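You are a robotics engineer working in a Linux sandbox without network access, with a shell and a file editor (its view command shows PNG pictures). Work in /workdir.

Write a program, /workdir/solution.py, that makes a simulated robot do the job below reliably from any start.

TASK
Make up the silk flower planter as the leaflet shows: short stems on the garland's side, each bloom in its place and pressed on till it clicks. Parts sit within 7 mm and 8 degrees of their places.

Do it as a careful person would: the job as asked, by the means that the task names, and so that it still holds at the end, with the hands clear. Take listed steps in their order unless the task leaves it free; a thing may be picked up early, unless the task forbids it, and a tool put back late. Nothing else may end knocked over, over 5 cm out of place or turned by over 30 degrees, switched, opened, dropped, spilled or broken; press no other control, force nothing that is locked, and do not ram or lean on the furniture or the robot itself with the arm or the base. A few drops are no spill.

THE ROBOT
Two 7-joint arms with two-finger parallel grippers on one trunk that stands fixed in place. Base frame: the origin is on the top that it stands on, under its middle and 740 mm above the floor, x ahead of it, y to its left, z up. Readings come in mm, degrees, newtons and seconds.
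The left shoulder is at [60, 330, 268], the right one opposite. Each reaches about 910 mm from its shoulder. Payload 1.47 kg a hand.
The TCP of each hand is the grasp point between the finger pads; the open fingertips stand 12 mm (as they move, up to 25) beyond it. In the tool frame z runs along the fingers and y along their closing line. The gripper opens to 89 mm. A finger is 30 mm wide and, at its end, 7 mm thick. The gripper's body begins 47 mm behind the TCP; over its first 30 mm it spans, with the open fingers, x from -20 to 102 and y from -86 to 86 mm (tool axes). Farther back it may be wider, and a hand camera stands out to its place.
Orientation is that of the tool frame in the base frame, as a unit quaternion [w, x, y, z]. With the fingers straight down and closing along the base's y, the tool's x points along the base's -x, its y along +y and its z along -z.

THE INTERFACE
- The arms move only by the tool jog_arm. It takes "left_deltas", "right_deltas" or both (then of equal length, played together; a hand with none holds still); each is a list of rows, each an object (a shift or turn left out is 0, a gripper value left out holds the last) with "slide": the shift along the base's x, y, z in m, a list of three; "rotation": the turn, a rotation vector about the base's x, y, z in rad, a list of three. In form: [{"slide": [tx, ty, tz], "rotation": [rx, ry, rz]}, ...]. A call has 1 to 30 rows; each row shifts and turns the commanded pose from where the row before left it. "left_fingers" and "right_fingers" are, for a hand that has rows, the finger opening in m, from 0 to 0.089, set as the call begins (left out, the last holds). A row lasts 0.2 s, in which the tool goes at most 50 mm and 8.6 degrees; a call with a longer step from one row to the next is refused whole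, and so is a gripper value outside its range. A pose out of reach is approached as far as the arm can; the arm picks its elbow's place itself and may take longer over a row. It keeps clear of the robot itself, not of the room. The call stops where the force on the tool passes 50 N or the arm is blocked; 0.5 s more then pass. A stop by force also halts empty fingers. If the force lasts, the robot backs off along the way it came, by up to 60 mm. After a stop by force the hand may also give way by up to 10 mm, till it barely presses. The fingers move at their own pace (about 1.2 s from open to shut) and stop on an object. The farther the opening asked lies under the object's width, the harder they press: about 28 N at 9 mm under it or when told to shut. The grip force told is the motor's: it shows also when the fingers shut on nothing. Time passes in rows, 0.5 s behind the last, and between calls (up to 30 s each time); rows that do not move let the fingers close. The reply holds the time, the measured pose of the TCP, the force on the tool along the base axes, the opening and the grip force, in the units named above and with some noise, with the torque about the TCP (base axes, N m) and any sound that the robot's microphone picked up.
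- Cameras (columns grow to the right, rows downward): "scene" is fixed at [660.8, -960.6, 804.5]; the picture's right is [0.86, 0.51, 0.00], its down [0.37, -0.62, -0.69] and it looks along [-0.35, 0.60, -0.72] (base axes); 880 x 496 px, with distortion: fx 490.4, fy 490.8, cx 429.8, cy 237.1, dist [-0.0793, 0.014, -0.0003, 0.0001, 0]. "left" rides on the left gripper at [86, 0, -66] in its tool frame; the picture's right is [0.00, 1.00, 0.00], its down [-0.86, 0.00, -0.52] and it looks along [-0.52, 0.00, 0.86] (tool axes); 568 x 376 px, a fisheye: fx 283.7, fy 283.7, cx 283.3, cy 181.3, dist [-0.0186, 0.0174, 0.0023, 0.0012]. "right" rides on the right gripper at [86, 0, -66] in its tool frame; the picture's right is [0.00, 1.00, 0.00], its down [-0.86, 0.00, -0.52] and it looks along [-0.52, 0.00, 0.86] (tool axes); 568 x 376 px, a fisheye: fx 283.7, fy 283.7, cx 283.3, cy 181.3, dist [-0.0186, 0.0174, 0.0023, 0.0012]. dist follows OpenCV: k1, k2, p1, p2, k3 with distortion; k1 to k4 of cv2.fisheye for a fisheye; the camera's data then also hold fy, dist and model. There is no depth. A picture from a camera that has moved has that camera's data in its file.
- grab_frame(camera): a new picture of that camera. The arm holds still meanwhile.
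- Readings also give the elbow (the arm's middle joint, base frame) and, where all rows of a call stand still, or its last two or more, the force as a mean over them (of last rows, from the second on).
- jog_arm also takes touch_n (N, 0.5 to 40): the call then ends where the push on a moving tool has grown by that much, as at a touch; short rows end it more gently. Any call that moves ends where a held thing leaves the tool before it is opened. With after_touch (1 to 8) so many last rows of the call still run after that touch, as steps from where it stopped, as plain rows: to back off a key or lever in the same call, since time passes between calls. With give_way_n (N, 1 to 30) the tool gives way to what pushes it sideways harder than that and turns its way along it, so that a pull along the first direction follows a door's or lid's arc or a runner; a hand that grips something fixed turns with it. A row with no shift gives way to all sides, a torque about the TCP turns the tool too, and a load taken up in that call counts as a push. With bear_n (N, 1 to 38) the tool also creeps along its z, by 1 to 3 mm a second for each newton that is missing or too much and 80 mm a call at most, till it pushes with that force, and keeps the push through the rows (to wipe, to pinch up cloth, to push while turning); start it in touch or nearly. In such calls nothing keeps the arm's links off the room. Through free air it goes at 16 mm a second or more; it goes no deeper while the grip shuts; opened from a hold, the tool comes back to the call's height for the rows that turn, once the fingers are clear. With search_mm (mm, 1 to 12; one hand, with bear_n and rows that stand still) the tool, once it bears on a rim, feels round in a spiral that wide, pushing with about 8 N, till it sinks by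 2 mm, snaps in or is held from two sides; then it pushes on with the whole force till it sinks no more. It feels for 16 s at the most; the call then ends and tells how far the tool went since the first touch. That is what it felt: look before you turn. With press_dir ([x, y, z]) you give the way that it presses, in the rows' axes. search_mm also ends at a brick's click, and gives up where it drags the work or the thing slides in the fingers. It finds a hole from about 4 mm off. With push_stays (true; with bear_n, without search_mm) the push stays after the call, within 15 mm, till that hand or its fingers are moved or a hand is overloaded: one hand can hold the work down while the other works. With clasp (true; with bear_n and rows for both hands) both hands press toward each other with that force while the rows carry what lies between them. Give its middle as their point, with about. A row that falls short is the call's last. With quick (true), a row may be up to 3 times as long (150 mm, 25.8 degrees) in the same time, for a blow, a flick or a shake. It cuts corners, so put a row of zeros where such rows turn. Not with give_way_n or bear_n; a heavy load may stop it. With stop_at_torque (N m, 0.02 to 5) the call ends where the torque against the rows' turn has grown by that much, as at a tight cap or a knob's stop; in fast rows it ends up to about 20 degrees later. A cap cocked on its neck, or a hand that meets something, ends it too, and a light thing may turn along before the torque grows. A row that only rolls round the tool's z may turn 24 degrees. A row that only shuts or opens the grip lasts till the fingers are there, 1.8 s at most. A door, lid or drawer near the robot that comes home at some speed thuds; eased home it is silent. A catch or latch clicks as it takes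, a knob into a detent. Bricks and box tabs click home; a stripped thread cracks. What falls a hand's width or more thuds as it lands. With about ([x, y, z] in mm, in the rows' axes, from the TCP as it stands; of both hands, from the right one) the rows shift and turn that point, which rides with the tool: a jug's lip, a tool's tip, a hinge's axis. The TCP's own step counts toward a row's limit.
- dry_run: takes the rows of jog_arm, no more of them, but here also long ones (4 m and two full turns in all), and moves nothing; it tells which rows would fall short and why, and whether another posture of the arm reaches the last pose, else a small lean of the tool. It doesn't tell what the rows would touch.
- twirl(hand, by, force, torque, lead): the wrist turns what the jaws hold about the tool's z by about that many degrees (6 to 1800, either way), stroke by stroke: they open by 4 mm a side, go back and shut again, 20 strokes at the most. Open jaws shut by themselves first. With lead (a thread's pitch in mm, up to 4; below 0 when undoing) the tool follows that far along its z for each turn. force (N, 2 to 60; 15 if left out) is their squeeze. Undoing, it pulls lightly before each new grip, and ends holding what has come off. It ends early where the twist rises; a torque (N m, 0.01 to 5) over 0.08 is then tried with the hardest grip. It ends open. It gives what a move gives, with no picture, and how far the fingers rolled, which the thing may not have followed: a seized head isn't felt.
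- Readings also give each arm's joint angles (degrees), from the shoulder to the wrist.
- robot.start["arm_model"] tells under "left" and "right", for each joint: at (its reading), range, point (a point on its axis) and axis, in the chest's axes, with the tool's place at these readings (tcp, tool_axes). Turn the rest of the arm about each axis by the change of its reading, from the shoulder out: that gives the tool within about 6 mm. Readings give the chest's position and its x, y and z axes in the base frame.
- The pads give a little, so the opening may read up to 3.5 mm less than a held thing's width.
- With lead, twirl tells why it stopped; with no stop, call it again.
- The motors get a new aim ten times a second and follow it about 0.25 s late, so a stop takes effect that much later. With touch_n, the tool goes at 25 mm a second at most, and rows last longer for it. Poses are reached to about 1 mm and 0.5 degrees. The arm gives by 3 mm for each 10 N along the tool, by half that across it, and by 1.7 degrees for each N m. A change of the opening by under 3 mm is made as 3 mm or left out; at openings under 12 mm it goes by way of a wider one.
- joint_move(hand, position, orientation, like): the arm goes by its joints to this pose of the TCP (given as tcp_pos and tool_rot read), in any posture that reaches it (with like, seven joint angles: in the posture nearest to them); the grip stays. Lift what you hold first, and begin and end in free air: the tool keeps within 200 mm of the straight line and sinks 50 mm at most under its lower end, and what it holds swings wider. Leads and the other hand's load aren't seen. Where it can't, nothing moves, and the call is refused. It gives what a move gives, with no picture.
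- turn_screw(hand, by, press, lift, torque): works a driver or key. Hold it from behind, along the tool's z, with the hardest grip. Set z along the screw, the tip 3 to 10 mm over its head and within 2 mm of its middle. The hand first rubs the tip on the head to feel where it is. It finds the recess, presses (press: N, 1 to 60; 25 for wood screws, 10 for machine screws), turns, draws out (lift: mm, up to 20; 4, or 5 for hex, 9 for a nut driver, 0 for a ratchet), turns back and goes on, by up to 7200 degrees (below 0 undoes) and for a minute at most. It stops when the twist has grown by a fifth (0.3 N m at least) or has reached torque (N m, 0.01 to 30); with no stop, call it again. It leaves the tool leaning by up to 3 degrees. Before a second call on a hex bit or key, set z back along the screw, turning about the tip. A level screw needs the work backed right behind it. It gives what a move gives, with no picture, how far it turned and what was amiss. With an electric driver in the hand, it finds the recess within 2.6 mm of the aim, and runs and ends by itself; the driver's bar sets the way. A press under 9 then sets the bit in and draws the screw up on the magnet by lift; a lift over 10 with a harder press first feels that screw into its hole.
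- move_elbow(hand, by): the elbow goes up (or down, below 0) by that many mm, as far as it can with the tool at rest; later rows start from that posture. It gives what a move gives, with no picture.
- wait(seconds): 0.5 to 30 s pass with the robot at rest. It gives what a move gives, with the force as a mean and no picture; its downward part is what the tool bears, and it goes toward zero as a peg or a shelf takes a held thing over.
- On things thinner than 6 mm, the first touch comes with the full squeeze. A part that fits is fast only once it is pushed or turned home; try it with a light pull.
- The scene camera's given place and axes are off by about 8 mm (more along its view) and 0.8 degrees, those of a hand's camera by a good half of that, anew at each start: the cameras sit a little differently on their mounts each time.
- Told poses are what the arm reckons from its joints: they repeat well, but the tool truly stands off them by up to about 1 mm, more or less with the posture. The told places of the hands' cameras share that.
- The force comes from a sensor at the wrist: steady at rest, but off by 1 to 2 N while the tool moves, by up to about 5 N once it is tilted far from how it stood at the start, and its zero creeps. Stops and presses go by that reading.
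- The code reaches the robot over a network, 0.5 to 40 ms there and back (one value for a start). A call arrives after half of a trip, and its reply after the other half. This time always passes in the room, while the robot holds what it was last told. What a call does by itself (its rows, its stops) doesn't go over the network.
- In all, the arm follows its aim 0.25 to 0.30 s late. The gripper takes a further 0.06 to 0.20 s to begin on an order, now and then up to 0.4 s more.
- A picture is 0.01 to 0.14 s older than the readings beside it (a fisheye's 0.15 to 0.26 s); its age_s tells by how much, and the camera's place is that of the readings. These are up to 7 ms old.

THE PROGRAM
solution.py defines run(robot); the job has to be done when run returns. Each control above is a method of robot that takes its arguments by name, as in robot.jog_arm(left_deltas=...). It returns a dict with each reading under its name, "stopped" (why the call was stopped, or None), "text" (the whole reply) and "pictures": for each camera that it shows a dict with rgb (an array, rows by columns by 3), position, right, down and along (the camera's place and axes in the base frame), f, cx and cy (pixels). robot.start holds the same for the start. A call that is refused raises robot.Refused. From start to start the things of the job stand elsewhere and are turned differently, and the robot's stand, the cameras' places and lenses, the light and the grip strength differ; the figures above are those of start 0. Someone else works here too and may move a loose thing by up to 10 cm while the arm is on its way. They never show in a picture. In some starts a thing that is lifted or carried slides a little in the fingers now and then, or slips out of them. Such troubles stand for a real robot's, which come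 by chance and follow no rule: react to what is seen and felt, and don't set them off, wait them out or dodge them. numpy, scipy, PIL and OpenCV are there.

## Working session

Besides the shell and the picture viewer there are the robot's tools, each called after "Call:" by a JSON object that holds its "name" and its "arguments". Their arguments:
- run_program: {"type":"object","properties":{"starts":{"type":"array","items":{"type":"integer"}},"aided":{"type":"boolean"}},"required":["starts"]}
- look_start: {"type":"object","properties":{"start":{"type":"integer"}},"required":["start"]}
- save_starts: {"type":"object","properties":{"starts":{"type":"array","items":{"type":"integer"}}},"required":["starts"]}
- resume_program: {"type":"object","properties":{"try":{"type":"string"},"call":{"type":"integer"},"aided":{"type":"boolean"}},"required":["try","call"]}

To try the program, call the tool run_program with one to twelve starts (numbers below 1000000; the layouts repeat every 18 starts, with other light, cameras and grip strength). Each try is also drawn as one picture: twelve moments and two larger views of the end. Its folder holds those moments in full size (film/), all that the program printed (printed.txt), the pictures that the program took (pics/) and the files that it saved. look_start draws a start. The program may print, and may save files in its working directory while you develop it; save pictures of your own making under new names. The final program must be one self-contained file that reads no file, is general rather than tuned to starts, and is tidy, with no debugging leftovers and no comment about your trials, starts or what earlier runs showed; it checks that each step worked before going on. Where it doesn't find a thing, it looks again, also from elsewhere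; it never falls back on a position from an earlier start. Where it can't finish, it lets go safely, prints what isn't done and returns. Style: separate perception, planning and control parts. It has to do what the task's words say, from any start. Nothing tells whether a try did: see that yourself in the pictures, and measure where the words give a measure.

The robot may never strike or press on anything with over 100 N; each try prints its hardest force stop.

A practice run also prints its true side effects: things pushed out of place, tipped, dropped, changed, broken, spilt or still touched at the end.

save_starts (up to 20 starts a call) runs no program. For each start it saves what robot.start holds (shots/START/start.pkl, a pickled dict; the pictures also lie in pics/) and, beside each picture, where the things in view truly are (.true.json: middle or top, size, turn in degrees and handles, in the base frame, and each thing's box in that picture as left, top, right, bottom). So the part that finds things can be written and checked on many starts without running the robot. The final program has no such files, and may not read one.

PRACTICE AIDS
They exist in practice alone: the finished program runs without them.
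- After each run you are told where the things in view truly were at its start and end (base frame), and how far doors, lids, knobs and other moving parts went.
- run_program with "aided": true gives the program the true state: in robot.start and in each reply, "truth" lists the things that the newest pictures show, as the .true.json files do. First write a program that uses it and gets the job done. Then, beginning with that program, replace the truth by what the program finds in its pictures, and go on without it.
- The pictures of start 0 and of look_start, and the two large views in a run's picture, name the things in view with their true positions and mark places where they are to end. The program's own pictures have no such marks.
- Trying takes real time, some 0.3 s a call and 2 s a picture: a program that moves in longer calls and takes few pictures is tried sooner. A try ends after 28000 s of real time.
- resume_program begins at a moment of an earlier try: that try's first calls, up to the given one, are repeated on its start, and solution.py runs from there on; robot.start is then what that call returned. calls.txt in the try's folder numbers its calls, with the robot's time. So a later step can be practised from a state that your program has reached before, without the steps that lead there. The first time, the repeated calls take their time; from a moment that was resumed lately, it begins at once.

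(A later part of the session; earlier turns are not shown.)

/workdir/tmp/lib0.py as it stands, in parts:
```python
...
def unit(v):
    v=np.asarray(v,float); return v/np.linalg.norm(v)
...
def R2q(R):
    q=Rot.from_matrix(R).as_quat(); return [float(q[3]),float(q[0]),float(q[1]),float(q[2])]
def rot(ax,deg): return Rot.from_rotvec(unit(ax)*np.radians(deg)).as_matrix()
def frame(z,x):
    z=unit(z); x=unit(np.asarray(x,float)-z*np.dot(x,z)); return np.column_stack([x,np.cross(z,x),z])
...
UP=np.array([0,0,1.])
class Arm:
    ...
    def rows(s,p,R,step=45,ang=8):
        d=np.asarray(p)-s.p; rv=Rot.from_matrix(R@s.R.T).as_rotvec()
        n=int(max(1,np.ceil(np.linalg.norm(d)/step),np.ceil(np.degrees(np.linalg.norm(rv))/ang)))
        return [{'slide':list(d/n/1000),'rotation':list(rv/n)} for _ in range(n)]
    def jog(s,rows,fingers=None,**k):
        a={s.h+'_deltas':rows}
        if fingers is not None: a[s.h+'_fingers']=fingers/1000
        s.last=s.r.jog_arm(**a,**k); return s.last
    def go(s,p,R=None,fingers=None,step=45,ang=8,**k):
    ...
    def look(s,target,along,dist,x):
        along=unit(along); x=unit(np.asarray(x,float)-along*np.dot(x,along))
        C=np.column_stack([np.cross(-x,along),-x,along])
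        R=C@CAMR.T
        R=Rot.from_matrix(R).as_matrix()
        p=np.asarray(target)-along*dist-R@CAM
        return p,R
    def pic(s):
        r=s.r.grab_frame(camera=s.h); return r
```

View /workdir/tmp/a.png

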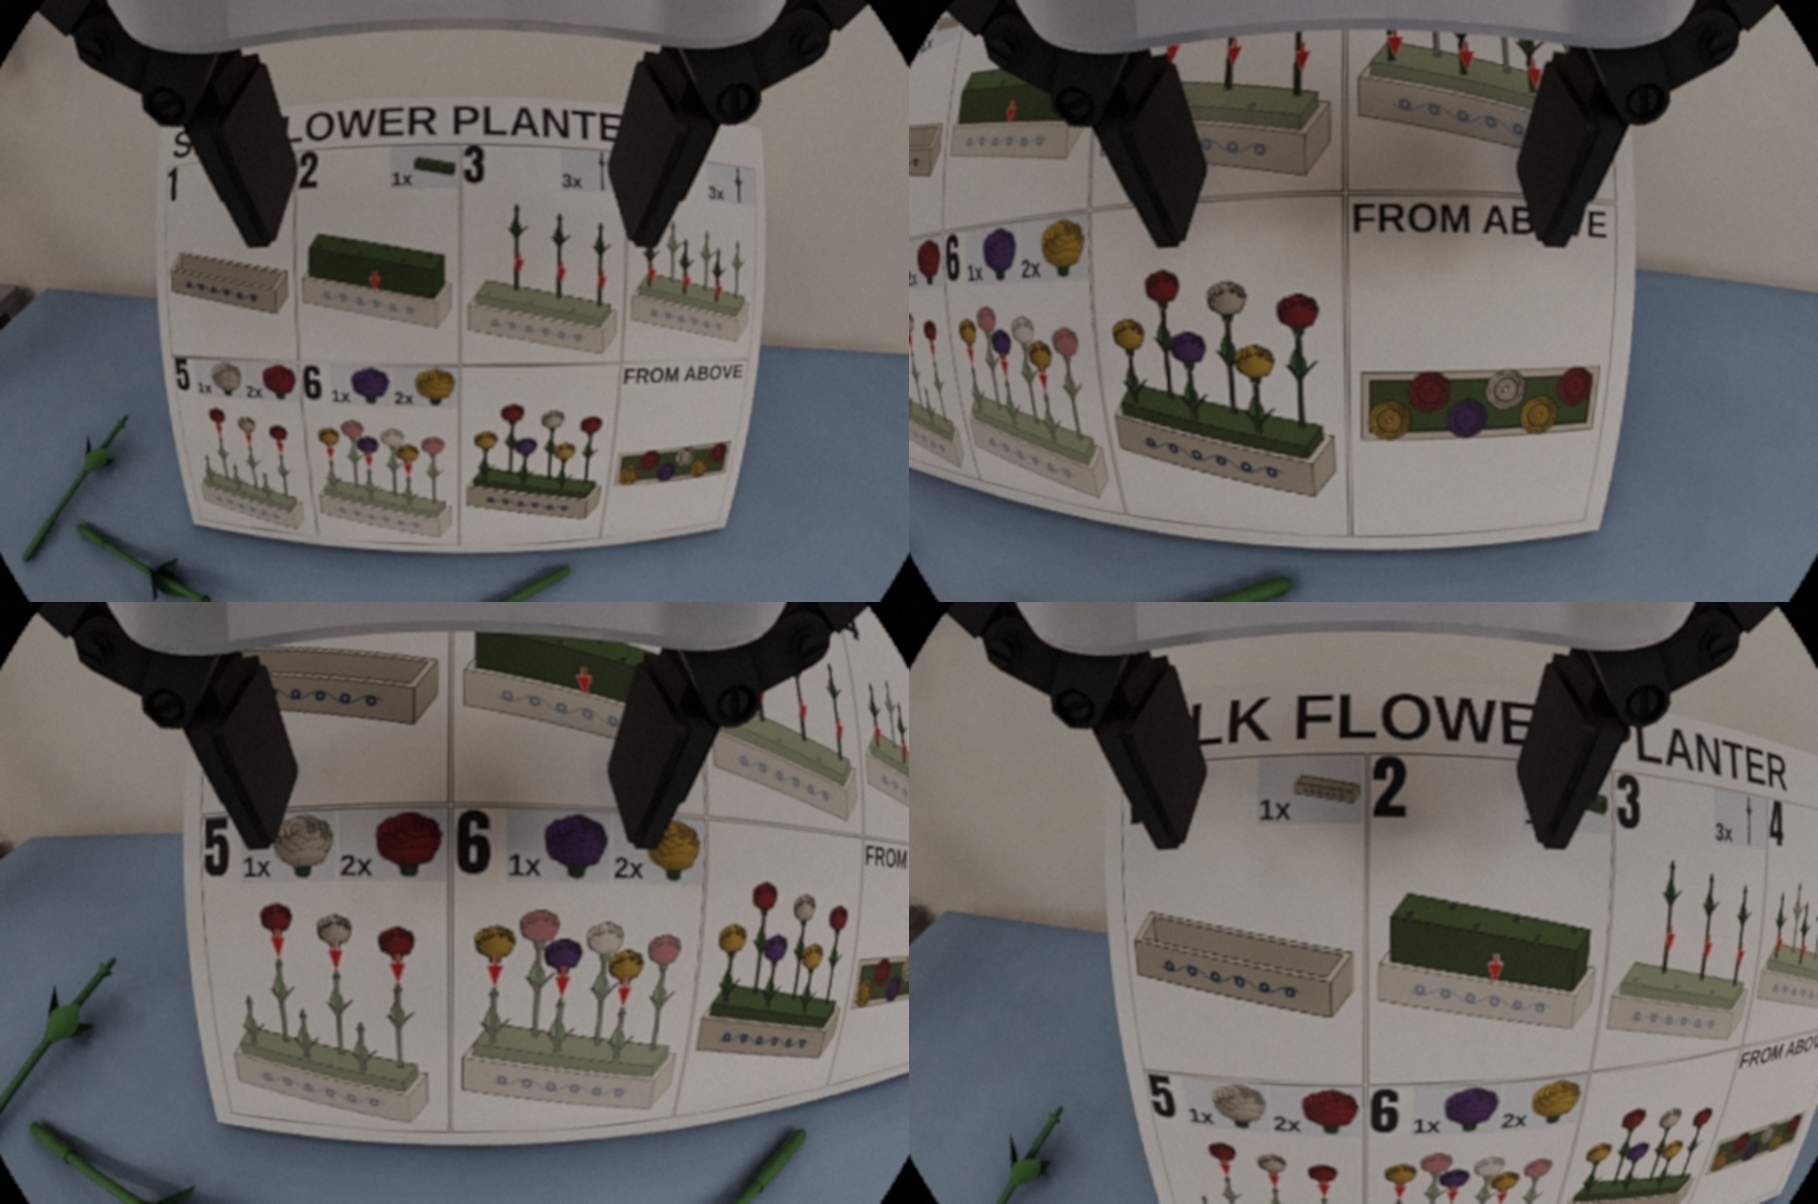

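```bash
cd /workdir && cat > tmp/cam.py <<'E'
import numpy as np, cv2, json, pickle
def load(path):
    d=json.load(open(path+'.json'))
    for k in ('position','right','down','along','dist'): d[k]=np.array(d[k],float)
    d['rgb']=cv2.imread(path+'.png')[:,:,::-1].copy(); return d
def proj(c,P):
    P=np.asarray(P,float); sh=P.shape[:-1]
    Q=(P.reshape(-1,3)-c['position'])@np.column_stack([c['right'],c['down'],c['along']])
    k=c['dist']
    if c['model']=='fisheye':
        r=np.hypot(Q[:,0],Q[:,1])+1e-9; t=np.arctan2(r,Q[:,2]); t2=t*t
        td=t*(1+t2*(k[0]+t2*(k[1]+t2*(k[2]+t2*k[3])))); x=Q[:,0]/r*td; y=Q[:,1]/r*td
    else:
        x0=Q[:,0]/Q[:,2]; y0=Q[:,1]/Q[:,2]; r2=x0*x0+y0*y0; s=1+r2*(k[0]+r2*(k[1]+r2*k[4]))
        x=x0*s+2*k[2]*x0*y0+k[3]*(r2+2*x0*x0); y=y0*s+k[2]*(r2+2*y0*y0)+2*k[3]*x0*y0
    return np.stack([x*c['f']+c['cx'],y*c['fy']+c['cy']],-1).reshape(*sh,2)
def warp(c,o,u,v,W,H,res,interp=cv2.INTER_CUBIC):
    a=(np.arange(int(W/res))+.5)*res-W/2; b=H/2-(np.arange(int(H/res))+.5)*res
    P=np.asarray(o,float)+a[None,:,None]*np.asarray(u,float)+b[:,None,None]*np.asarray(v,float)
    m=proj(c,P).astype(np.float32)
    return cv2.remap(c['rgb'],m[...,0],m[...,1],interp)
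def hd(a): return np.array([np.cos(np.radians(a)),np.sin(np.radians(a)),0])
def truth(i):
    T={}
    for c in ('scene','left','right'):
        for t in json.load(open(f'/workdir/shots/{i}/pics/000_{c}.true.json'))['things']:
            T[(t['name'],tuple(t['centre']))]=t
    return list(T.values())
E
cat > tmp/leaf.py <<'E'
import sys; sys.path.insert(0,'tmp')
from cam import *
ims=[]
for i in range(18):
    s=pickle.load(open(f'shots/{i}/start.pkl','rb')); L=[t for t in truth(i) if 'leaf' in t['name']][0]
    f=hd(L['yaw']+90); u=hd(L['yaw']); v=f*0.45+np.array([0,0,.89])
    im=warp(s['pictures']['scene'],np.array(L['centre'])-f*28-v*60,u,v,460,200,1.0)
    ims.append(im[:,:,::-1])
cv2.imwrite('tmp/a.png',np.vstack([np.hstack(ims[k:k+3]) for k in range(0,18,3)]))
E
python3 tmp/leaf.py
cat tmp/lib0.py > solution.py; cat >> solution.py <<'E'
def run(robot):
    T=robot.start['truth']
    get=lambda n:[t for t in T if t['name']==n]
    pl=np.array(get('garland planter')[0]['centre'])
    hand='left' if pl[1]>0 else 'right'; other='right' if hand=='left' else 'left'
    a=Arm(robot,hand); b=Arm(robot,other)
    sg=1 if hand=='left' else -1
    r=b.go(np.array([300,-sg*450,400.]))
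    base=np.array([60,sg*330,0.])
    def view(t,el,d,az=None):
        t=np.array(t,float); f=unit((t-base)*[1,1,0]) if az is None else hd(az)
        al=f*np.cos(np.radians(el))-UP*np.sin(np.radians(el))
        p,R=a.look(t,al,d,-f*np.sin(np.radians(el))-UP*np.cos(np.radians(el)))
        print(np.round(p))
        a.go(np.array([*a.p[:2],max(a.p[2],200)])); a.go(np.array([*p[:2],max(p[2],200)]),R); a.go(p,R); a.jog([{'slide':[0,0,0]}]); a.pic()
    H=get('stem holder')[0]; P=get('garland planter')[0]
    view([*H['centre'][:2],62],88,200,H['yaw']+90)
    view([*P['centre'][:2],30],88,200,P['yaw']+90)
    view(get('long stem')[0]['centre'],88,150,get('long stem')[0]['yaw']+90)
    view(get('short stem')[-1]['centre'],88,130,get('short stem')[-1]['yaw']+90)
    view([447,-512,20],88,130)
    view([447,-512,20],45,130)
    view([561,-383,30],40,150,10)
    view([*P['centre'][:2],30],50,170,P['yaw']+90)
E
```

```text
(no output)
```

View /workdir/tmp/a.png

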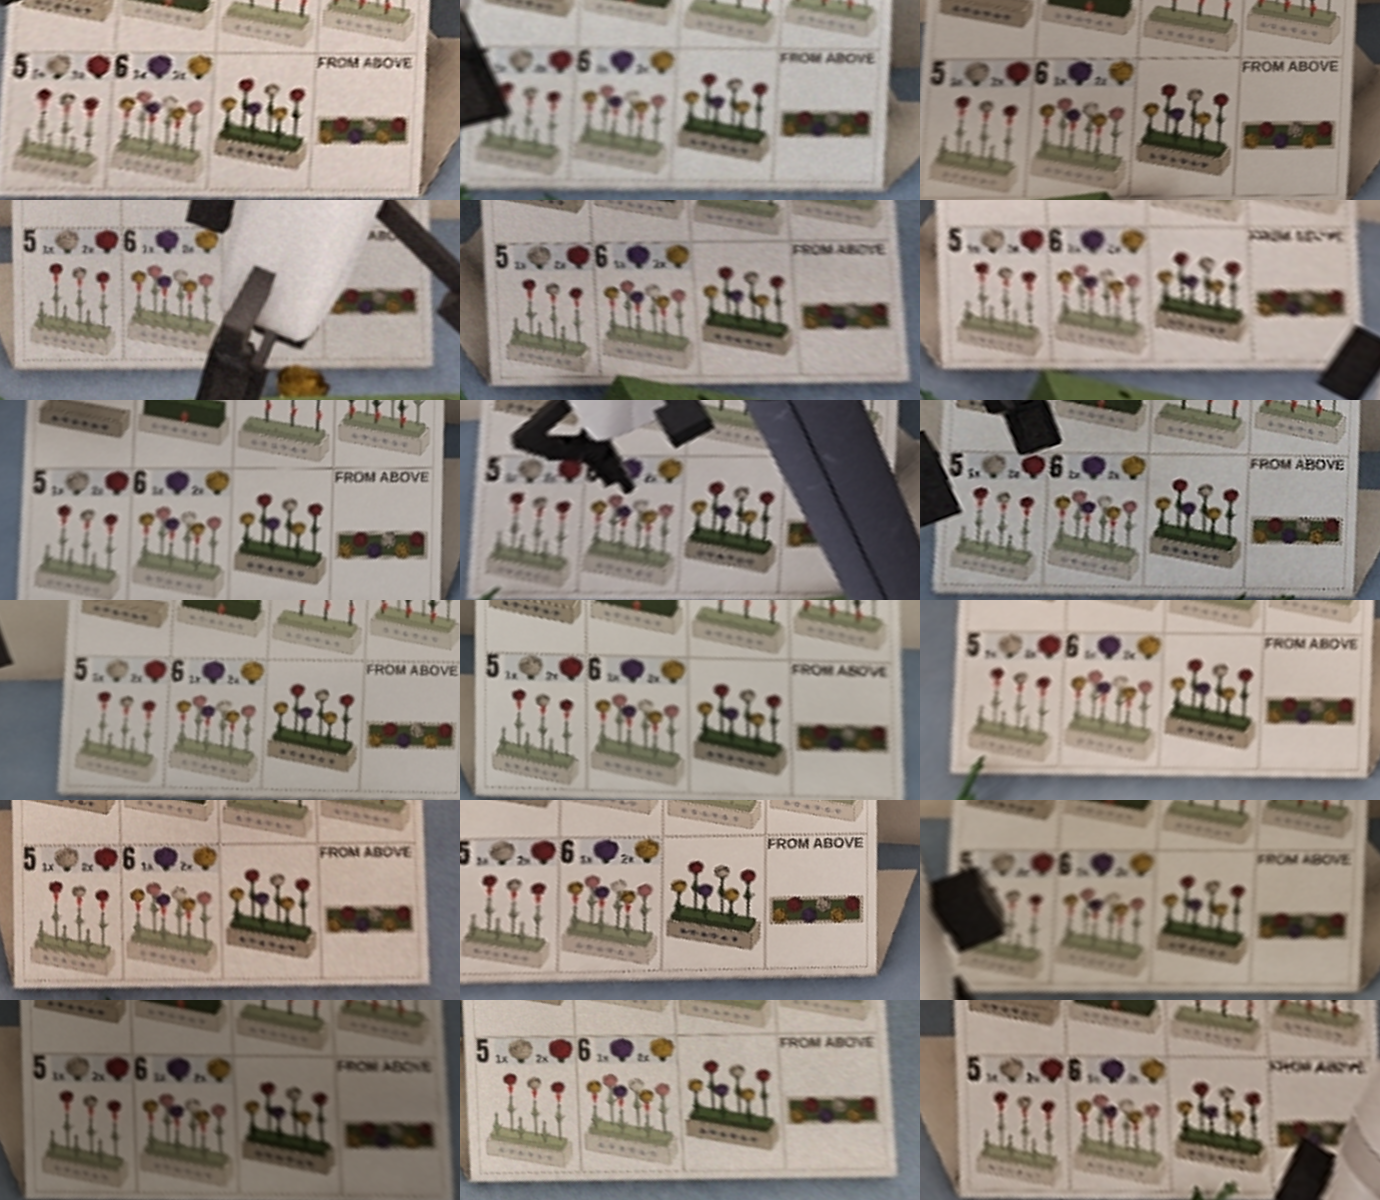

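Call:
{"name": "run_program", "arguments": {"starts": [6], "aided": true}}

```text
start 6: the program ran to its end; ended at 51 s after 41 calls; force stops 0; side effects: none; picture: runs/004_start6/film.png
truly, at the start (base frame, mm): garland planter middle [380.0, -290.0, 26.0], turned -45.0 degrees; stem holder middle [445.0, -233.0, 31.0], turned -43.0 degrees; short stem middle [92.0, -223.0, 12.0], turned -27.0 degrees; long stem middle [384.0, -37.0, 11.0], turned -50.0 degrees; short stem middle [206.0, -352.0, 12.0], turned 162.0 degrees; long stem middle [570.0, -189.0, 8.0], turned 82.0 degrees; short stem middle [335.0, -422.0, 12.0], turned -121.0 degrees; long stem middle [334.0, 68.0, 11.0], turned 32.0 degrees; silk bloom middle [724.0, -484.0, 20.0], turned 125.0 degrees; silk bloom middle [561.0, -383.0, 30.0], turned 163.0 degrees; silk bloom middle [652.0, -577.0, 20.0], turned -100.0 degrees; silk bloom middle [447.0, -512.0, 20.0], turned -30.0 degrees; silk bloom middle [499.0, -564.0, 20.0], turned 171.0 degrees; silk bloom middle [567.0, -627.0, 20.0], turned -72.0 degrees; planter leaflet middle [666.0, -73.0, 133.0], turned -38.0 degrees; stem block middle [202.0, -103.0, 18.0], turned -45.0 degrees
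truly, at the end (base frame, mm): garland planter middle [380.0, -290.0, 26.0], turned -45.0 degrees; stem holder middle [445.0, -233.0, 31.0], turned -43.0 degrees; short stem middle [92.0, -223.0, 12.0], turned -27.0 degrees; long stem middle [384.0, -37.0, 11.0], turned -50.0 degrees; short stem middle [206.0, -352.0, 12.0], turned 162.0 degrees; long stem middle [570.0, -189.0, 8.0], turned 82.0 degrees; short stem middle [335.0, -422.0, 12.0], turned -121.0 degrees; long stem middle [334.0, 68.0, 11.0], turned 32.0 degrees; silk bloom middle [724.0, -484.0, 20.0], turned 125.0 degrees; silk bloom middle [561.0, -383.0, 30.0], turned 163.0 degrees; silk bloom middle [652.0, -577.0, 20.0], turned -100.0 degrees; silk bloom middle [447.0, -512.0, 20.0], turned -30.0 degrees; silk bloom middle [499.0, -564.0, 20.0], turned 171.0 degrees; silk bloom middle [567.0, -627.0, 20.0], turned -72.0 degrees; stem block middle [202.0, -103.0, 18.0], turned -45.0 degrees; bloom board middle [569.0, -470.0, 12.0], turned -45.0 degrees
[ 470. -207.  162.]
[ 405. -265.  130.]
[413. -13.  61.]
[ 368. -442.   42.]
[ 482. -528.   50.]
[ 454. -515.   68.]
[ 549. -385.   92.]
[ 370. -300.  108.]
```

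```bash
cd /workdir && cat > tmp/mp.py <<'E'
import cv2,numpy as np,sys,glob
# montage: mp.py scale cols files...
sc=float(sys.argv[1]); nc=int(sys.argv[2]); ims=[]
for f in sys.argv[3:]:
    im=cv2.imread(f)
    if 'scene' not in f and ('left' in f or 'right' in f): im=im[::-1,::-1]
    im=cv2.resize(im,None,fx=sc,fy=sc,interpolation=cv2.INTER_CUBIC if sc>1 else cv2.INTER_AREA)
    g=np.percentile(im,98); im=np.clip(im*min(2.2,235/g),0,255).astype(np.uint8)
    cv2.putText(im,f.split('/')[-1][:-4],(5,im.shape[0]-8),0,0.6,(0,255,255),2); ims.append(im)
h=max(i.shape[0] for i in ims); w=max(i.shape[1] for i in ims)
ims=[cv2.copyMakeBorder(i,0,h-i.shape[0],0,w-i.shape[1],0) for i in ims]
while len(ims)%nc: ims.append(ims[0]*0)
cv2.imwrite('/workdir/tmp/a.png',np.vstack([np.hstack(ims[k:k+nc]) for k in range(0,len(ims),nc)]))
E
ls runs/004_start6/pics/*right.png; python3 tmp/mp.py 1.4 2 $(ls runs/004_start6/pics/*right.png | tail -8)
```

```text
runs/004_start6/pics/000_right.png
runs/004_start6/pics/007_right.png
runs/004_start6/pics/013_right.png
runs/004_start6/pics/019_right.png
runs/004_start6/pics/025_right.png
runs/004_start6/pics/031_right.png
runs/004_start6/pics/037_right.png
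runs/004_start6/pics/043_right.png
runs/004_start6/pics/049_right.png
```

View /workdir/tmp/a.png

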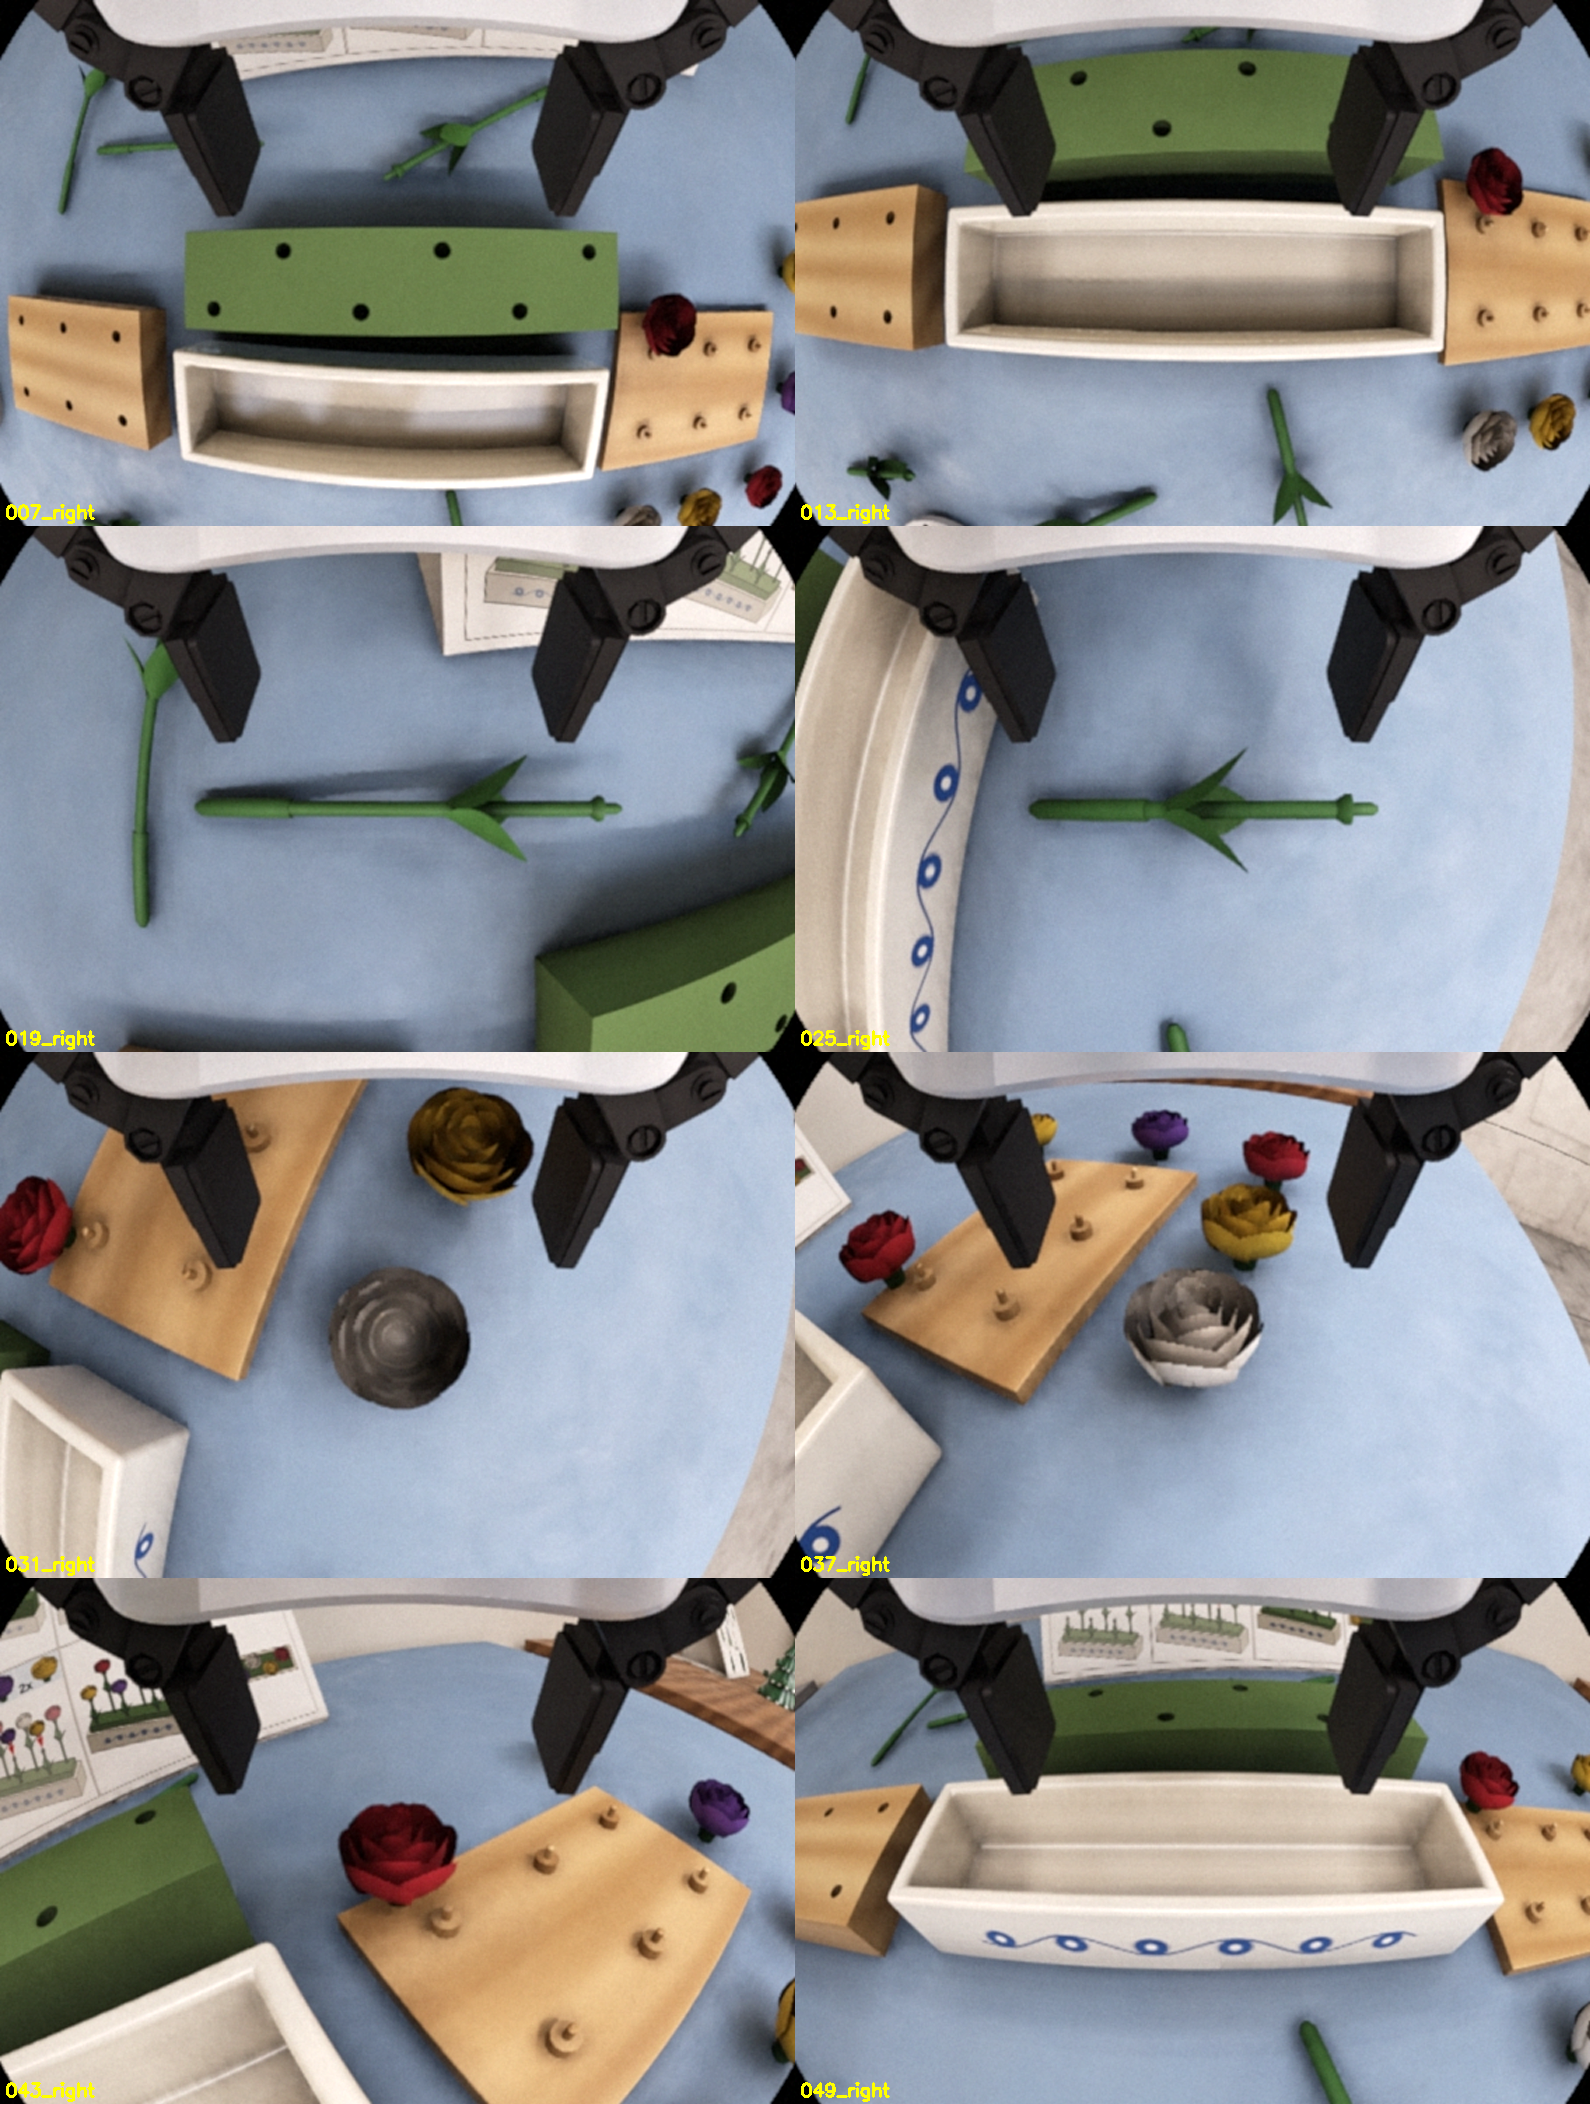

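```bash
cd /workdir && cat > tmp/meas.py <<'E'
import sys; sys.path.insert(0,'tmp')
from cam import *
Z=np.array([0,0,1.])
def grid(im,W,H,res,step=10):
    im=np.clip(im[:,:,::-1]*(235/np.percentile(im,98)),0,255).astype(np.uint8).copy()
    for x in np.arange(-(W//2//step)*step,W/2,step):
        X=int((x+W/2)/res); cv2.line(im,(X,0),(X,12),(0,0,255),1); cv2.line(im,(X,im.shape[0]-12),(X,im.shape[0]),(0,0,255),1); cv2.putText(im,str(int(x)),(X-10,24),0,0.35,(0,0,255),1)
    for y in np.arange(-(H//2//step)*step,H/2,step):
        Y=int((H/2-y)/res); cv2.line(im,(0,Y),(12,Y),(0,0,255),1); cv2.putText(im,str(int(y)),(14,Y+4),0,0.35,(0,0,255),1)
    return im
if __name__=='__main__':
    d='runs/004_start6/pics/'
    out=[]
    c=load(d+'007_right'); out.append(grid(warp(c,[445,-233,62],hd(-43),hd(47),300,80,0.2),300,80,0.2))
    c=load(d+'013_right'); out.append(grid(warp(c,[380,-290,52],hd(-45),hd(45),300,100,0.2),300,100,0.2))
    c=load(d+'019_right'); u=hd(-50)*np.sin(np.radians(83))+Z*np.cos(np.radians(83)); out.append(grid(warp(c,[384,-37,14],u,hd(40),200,54,0.4/3),200,54,0.4/3))
    c=load(d+'025_right'); u=hd(-121)*np.sin(np.radians(78))+Z*np.cos(np.radians(78)); out.append(grid(warp(c,[335,-422,15],u,hd(-31),150,50,0.1),150,50,0.1))
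    print([o.shape for o in out])
    cv2.imwrite('tmp/a.png',np.vstack([o[:,:1499] for o in out]))
E
python3 tmp/meas.py
```

```text
[(400, 1500, 3), (500, 1500, 3), (405, 1500, 3), (500, 1500, 3)]
```

View /workdir/tmp/a.png

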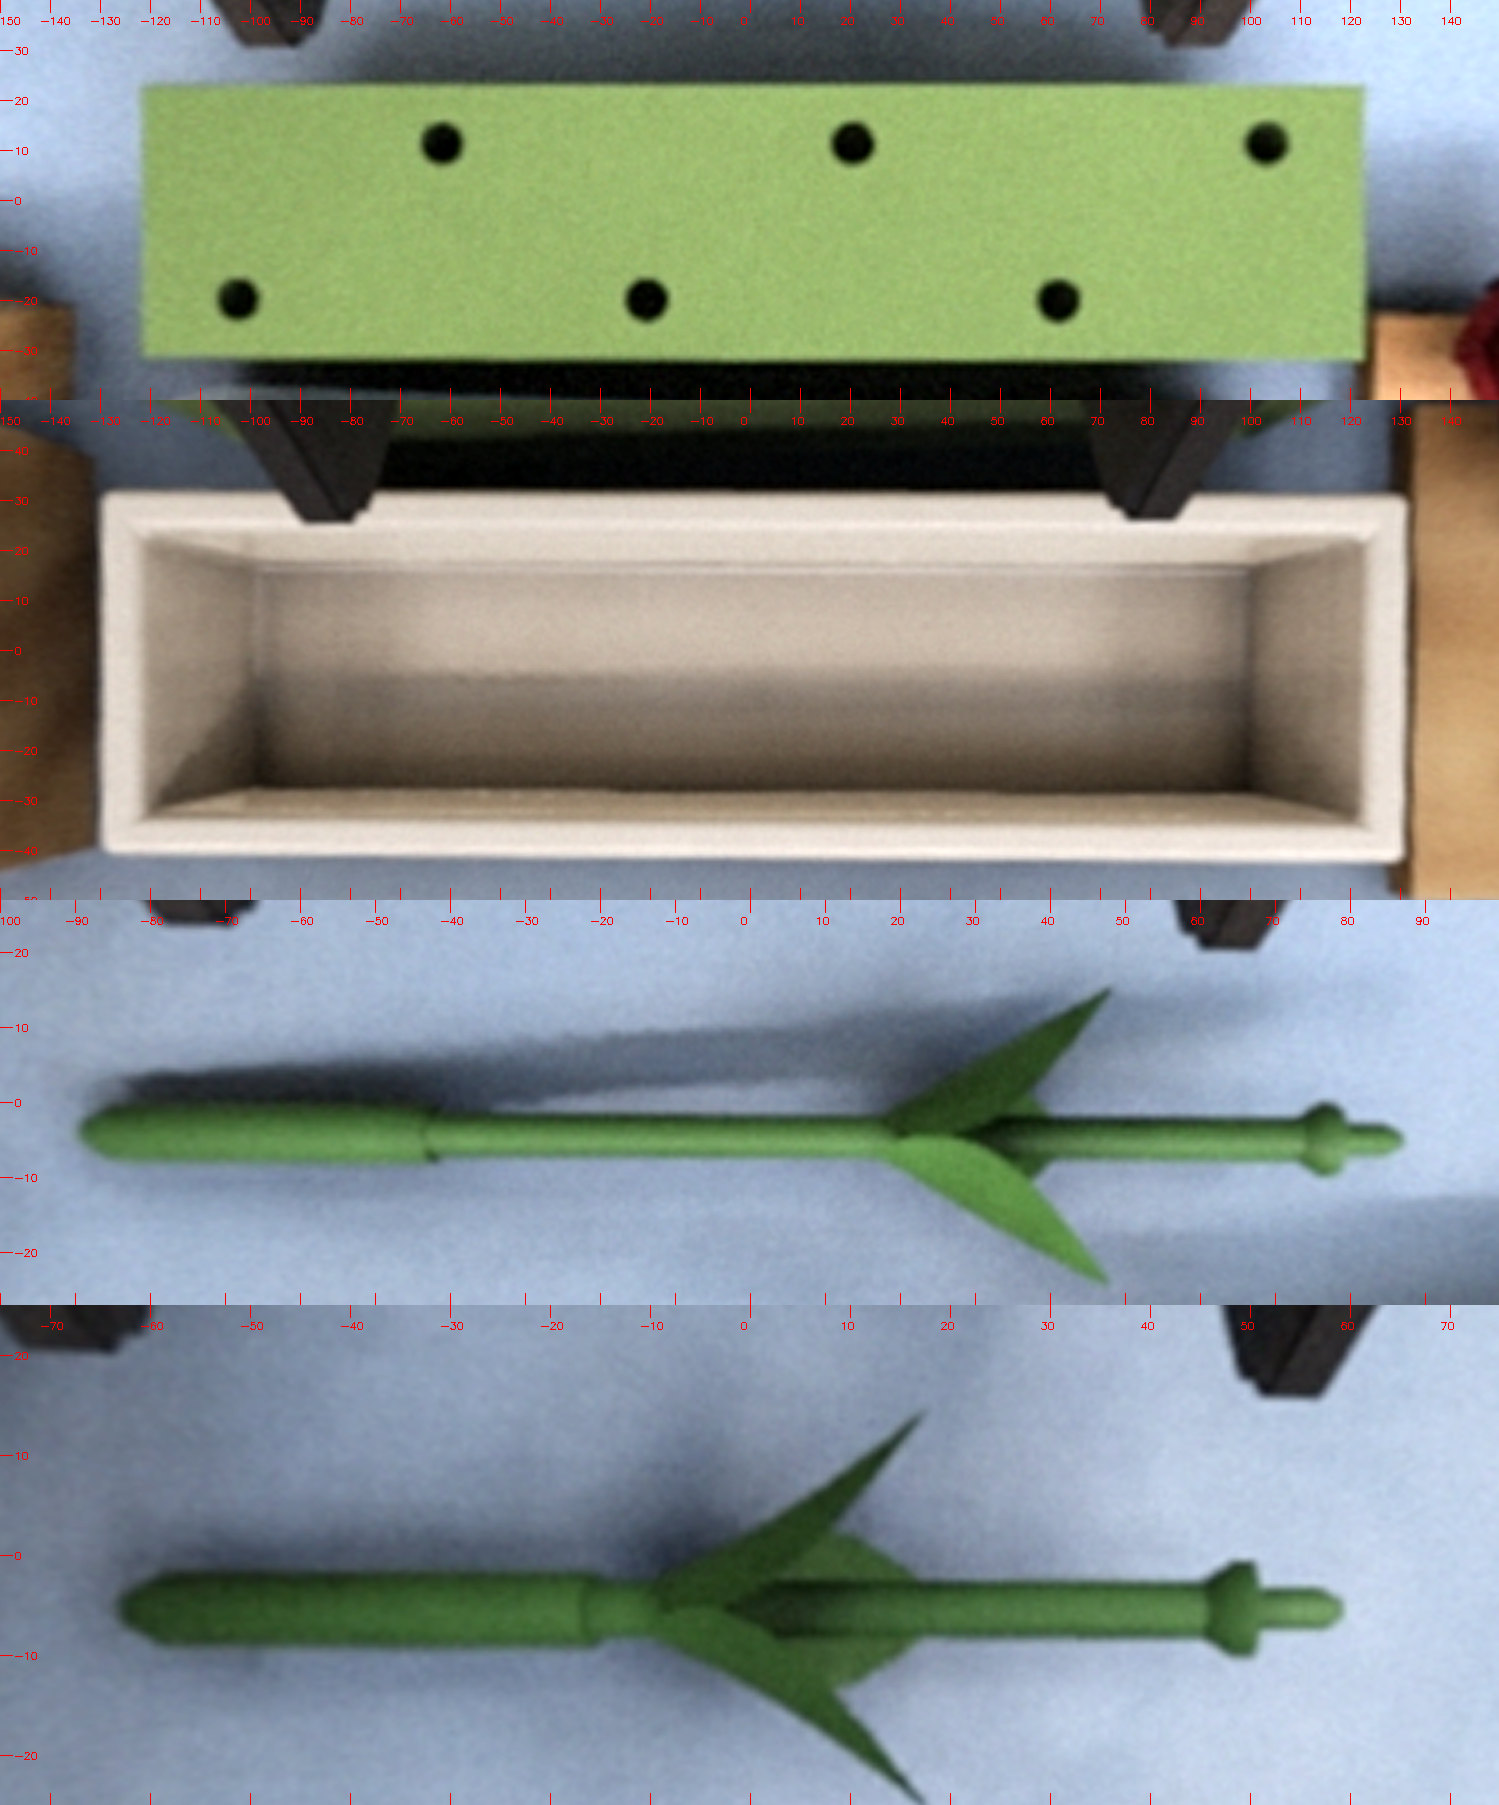

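```bash
cd /workdir && cat tmp/lib0.py > solution.py; cat >> solution.py <<'E'
import time
def run(robot):
    a=Arm(robot,'right'); b=Arm(robot,'left')
    log=[]
    def st(tag,r):
        print(tag,r['time_s'],r['right_joint angles'],r['right_tcp_pos'],r['left_joint angles'],r['stopped']); a.last=b.last=r
    st('0',robot.start)
    b.go(np.array([350,300,400.])); a.last=b.last
    R0=frame(-UP,[-1,0,0])
    st('a',a.go(np.array([400,-200,330.]),R0))
    tgt=np.array([400,-200,390.])
    def side(t,al,d):
        p,R=b.look(t,al,d,-UP)
        print(robot.dry_run(left_deltas=b.rows(p,R,400,60))['text'])
        st('b',b.go(p,R)); b.jog([{'slide':[0,0,0]}]); b.pic()
    side(tgt,[0,-1,-0.25],300)
    for f in (8,):
        a.last=b.last; a.jog([{'slide':[0,0,0]}],f); b.pic()
    a.go(a.p,rot(UP,-90)@R0); b.pic()
    for f in (20,44,60,89):
        a.jog([{'slide':[0,0,0]}],f); print(a.last['right_grip_width'],a.last['right_grip_force']); b.pic()
    st('c',a.go(a.p,rot(UP,90)@R0)); b.pic()
    a.jog([{'slide':[0,0,0]}],8); b.pic(); a.pic()
    st('d',a.go(a.p,R0))
    q=np.array(a.last['right_joint angles'])
    for d in (40,-40):
        r=robot.joint_move(hand='right',position=list(a.p),orientation=R2q(a.R),like=list(q+[d,0,-d,0,0,0,0])); st('jm',r); print(r['text'][:120],'...',r['text'][-300:])
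        st('still',a.jog([{'slide':[0,0,0]}]*3))
        st('down',a.jog([{'slide':[0,0,-0.01]}]*3))
        st('up',a.jog([{'slide':[0,0,0.01]}]*3))
        st('down',a.jog([{'slide':[0,0,-0.01]}]*3))
        st('up',a.jog([{'slide':[0,0,0.01]}]*3))
    r=robot.dry_run(right_deltas=a.rows([60,-200,30],frame([1,0,-1],[0,0,1]),100,30)); print(r)
    r=robot.dry_run(right_deltas=a.rows([1060,-200,30],frame([1,0,-1],[0,0,1]),200,30)); print(r['text'])
E
```

```text
(no output)
```

Call:
{"name": "run_program", "arguments": {"starts": [6]}}

```text
start 6: the program ran to its end; ended at 44 s after 38 calls; force stops 0; side effects: none; picture: runs/005_start6/film.png
truly, at the start (base frame, mm): garland planter middle [380.0, -290.0, 26.0], turned -45.0 degrees; stem holder middle [445.0, -233.0, 31.0], turned -43.0 degrees; short stem middle [92.0, -223.0, 12.0], turned -27.0 degrees; long stem middle [384.0, -37.0, 11.0], turned -50.0 degrees; short stem middle [206.0, -352.0, 12.0], turned 162.0 degrees; long stem middle [570.0, -189.0, 8.0], turned 82.0 degrees; short stem middle [335.0, -422.0, 12.0], turned -121.0 degrees; long stem middle [334.0, 68.0, 11.0], turned 32.0 degrees; silk bloom middle [724.0, -484.0, 20.0], turned 125.0 degrees; silk bloom middle [561.0, -383.0, 30.0], turned 163.0 degrees; silk bloom middle [652.0, -577.0, 20.0], turned -100.0 degrees; silk bloom middle [447.0, -512.0, 20.0], turned -30.0 degrees; silk bloom middle [499.0, -564.0, 20.0], turned 171.0 degrees; silk bloom middle [567.0, -627.0, 20.0], turned -72.0 degrees; planter leaflet middle [666.0, -73.0, 133.0], turned -38.0 degrees; stem block middle [202.0, -103.0, 18.0], turned -45.0 degrees
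truly, at the end (base frame, mm): garland planter middle [380.0, -290.0, 26.0], turned -45.0 degrees; stem holder middle [445.0, -233.0, 31.0], turned -43.0 degrees; short stem middle [92.0, -223.0, 12.0], turned -27.0 degrees; long stem middle [384.0, -37.0, 11.0], turned -50.0 degrees; short stem middle [206.0, -352.0, 12.0], turned 162.0 degrees; long stem middle [570.0, -189.0, 8.0], turned 82.0 degrees; short stem middle [335.0, -422.0, 12.0], turned -121.0 degrees; long stem middle [334.0, 68.0, 11.0], turned 32.0 degrees; silk bloom middle [724.0, -484.0, 20.0], turned 125.0 degrees; silk bloom middle [561.0, -383.0, 30.0], turned 163.0 degrees; silk bloom middle [652.0, -577.0, 20.0], turned -100.0 degrees; silk bloom middle [447.0, -512.0, 20.0], turned -30.0 degrees; silk bloom middle [499.0, -564.0, 20.0], turned 171.0 degrees; silk bloom middle [567.0, -627.0, 20.0], turned -72.0 degrees; planter leaflet middle [666.0, -73.0, 133.0], turned -38.0 degrees; stem block middle [202.0, -103.0, 18.0], turned -45.0 degrees
 -87.2, 41.5, 113.9, 61.8, 131.2, 138.4] [399.2, -199.4, 329.6] [110.3, -57.0, -43.9, 117.1, -33.9, 73.2, -174.2] None
down 33.3 [-93.5, -91.0, 43.8, 118.8, 63.9, 129.3, 138.5] [399.3, -199.4, 299.7] [110.3, -57.0, -43.9, 117.1, -33.9, 73.2, -174.2] None
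up 34.5 [-95.4, -87.1, 41.6, 114.0, 61.7, 131.0, 138.5] [399.1, -199.6, 329.9] [110.3, -57.0, -43.9, 117.1, -33.9, 73.2, -174.2] None
down 35.6 [-93.4, -90.9, 43.9, 118.9, 63.8, 129.2, 138.6] [399.0, -199.5, 299.6] [110.3, -57.0, -43.9, 117.1, -33.9, 73.2, -174.2] None
up 36.8 [-95.3, -86.8, 41.6, 113.9, 61.5, 130.8, 138.5] [399.2, -199.7, 330.5] [110.3, -57.0, -43.9, 117.1, -33.9, 73.2, -174.2] None
jm 37.6 [-93.0, -84.9, 43.1, 114.3, 60.4, 128.4, 139.9] [399.1, -199.6, 330.0] [110.3, -57.0, -43.9, 117.1, -33.9, 73.2, -174.2] None
time_s: 37.6
left_tcp_pos: [377.5, 60.6, 454.4]
left_tool_rot: [0.209, 0.509, 0.81, -0.202]
left_force: [0.0, -0.1, -0.3 ... width: 7.7
right_grip_force: 0.1
right_joint angles: [-93.0, -84.9, 43.1, 114.3, 60.4, 128.4, 139.9]
right_elbow: [111.0, -43.9, 331.9]
chest position: [-0.0, -0.0, 267.8]
chest axes: [[1.0, 0.0, 0.0], [0.0, 1.0, 0.0], [0.0, 0.0, 1.0]]
hardest press of base, trunk or arm so far: 34 N
stops so far: 1
still 38.8 [-93.0, -84.9, 43.0, 114.3, 60.4, 128.4, 139.9] [399.1, -199.6, 330.2] [110.3, -57.0, -43.9, 117.1, -33.9, 73.2, -174.2] None
down 39.9 [-91.1, -88.5, 45.4, 119.2, 62.5, 126.5, 139.9] [398.9, -199.9, 300.1] [110.3, -57.0, -43.9, 117.1, -33.9, 73.2, -174.2] None
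up 41.1 [-92.2, -84.2, 43.5, 114.4, 59.9, 127.5, 140.4] [399.2, -199.7, 330.2] [110.3, -57.0, -43.9, 117.1, -33.9, 73.2, -174.2] None
down 42.3 [-91.0, -88.4, 45.4, 119.1, 62.4, 126.4, 140.0] [398.8, -199.3, 300.6] [110.3, -57.0, -43.9, 117.1, -33.9, 73.2, -174.2] None
up 43.4 [-92.1, -84.1, 43.5, 114.4, 59.9, 127.4, 140.5] [399.1, -199.5, 330.4] [110.3, -57.0, -43.9, 117.1, -33.9, 73.2, -174.2] None
{'stopped': None, 'text': 'right hand would fall short: row 2, 3, 4, 5, 6 (row 2: joint 2, 7 at its end (1 is at the shoulder); short by 13.0 mm and 5.0 degrees; another posture of the arm reaches the last pose)', 'right hand would fall short': 'row 2, 3, 4, 5, 6 (row 2: joint 2, 7 at its end (1 is at the shoulder); short by 13.0 mm and 5.0 degrees; another posture of the arm reaches the last pose)', 'pictures': {}}
right hand would fall short: row 2, 3, 4, 5, 6 (row 2: joint 7 at its end (1 is at the shoulder); short by 107.0 mm and 26.0 degrees; no clear posture reaches the last pose from here)
```

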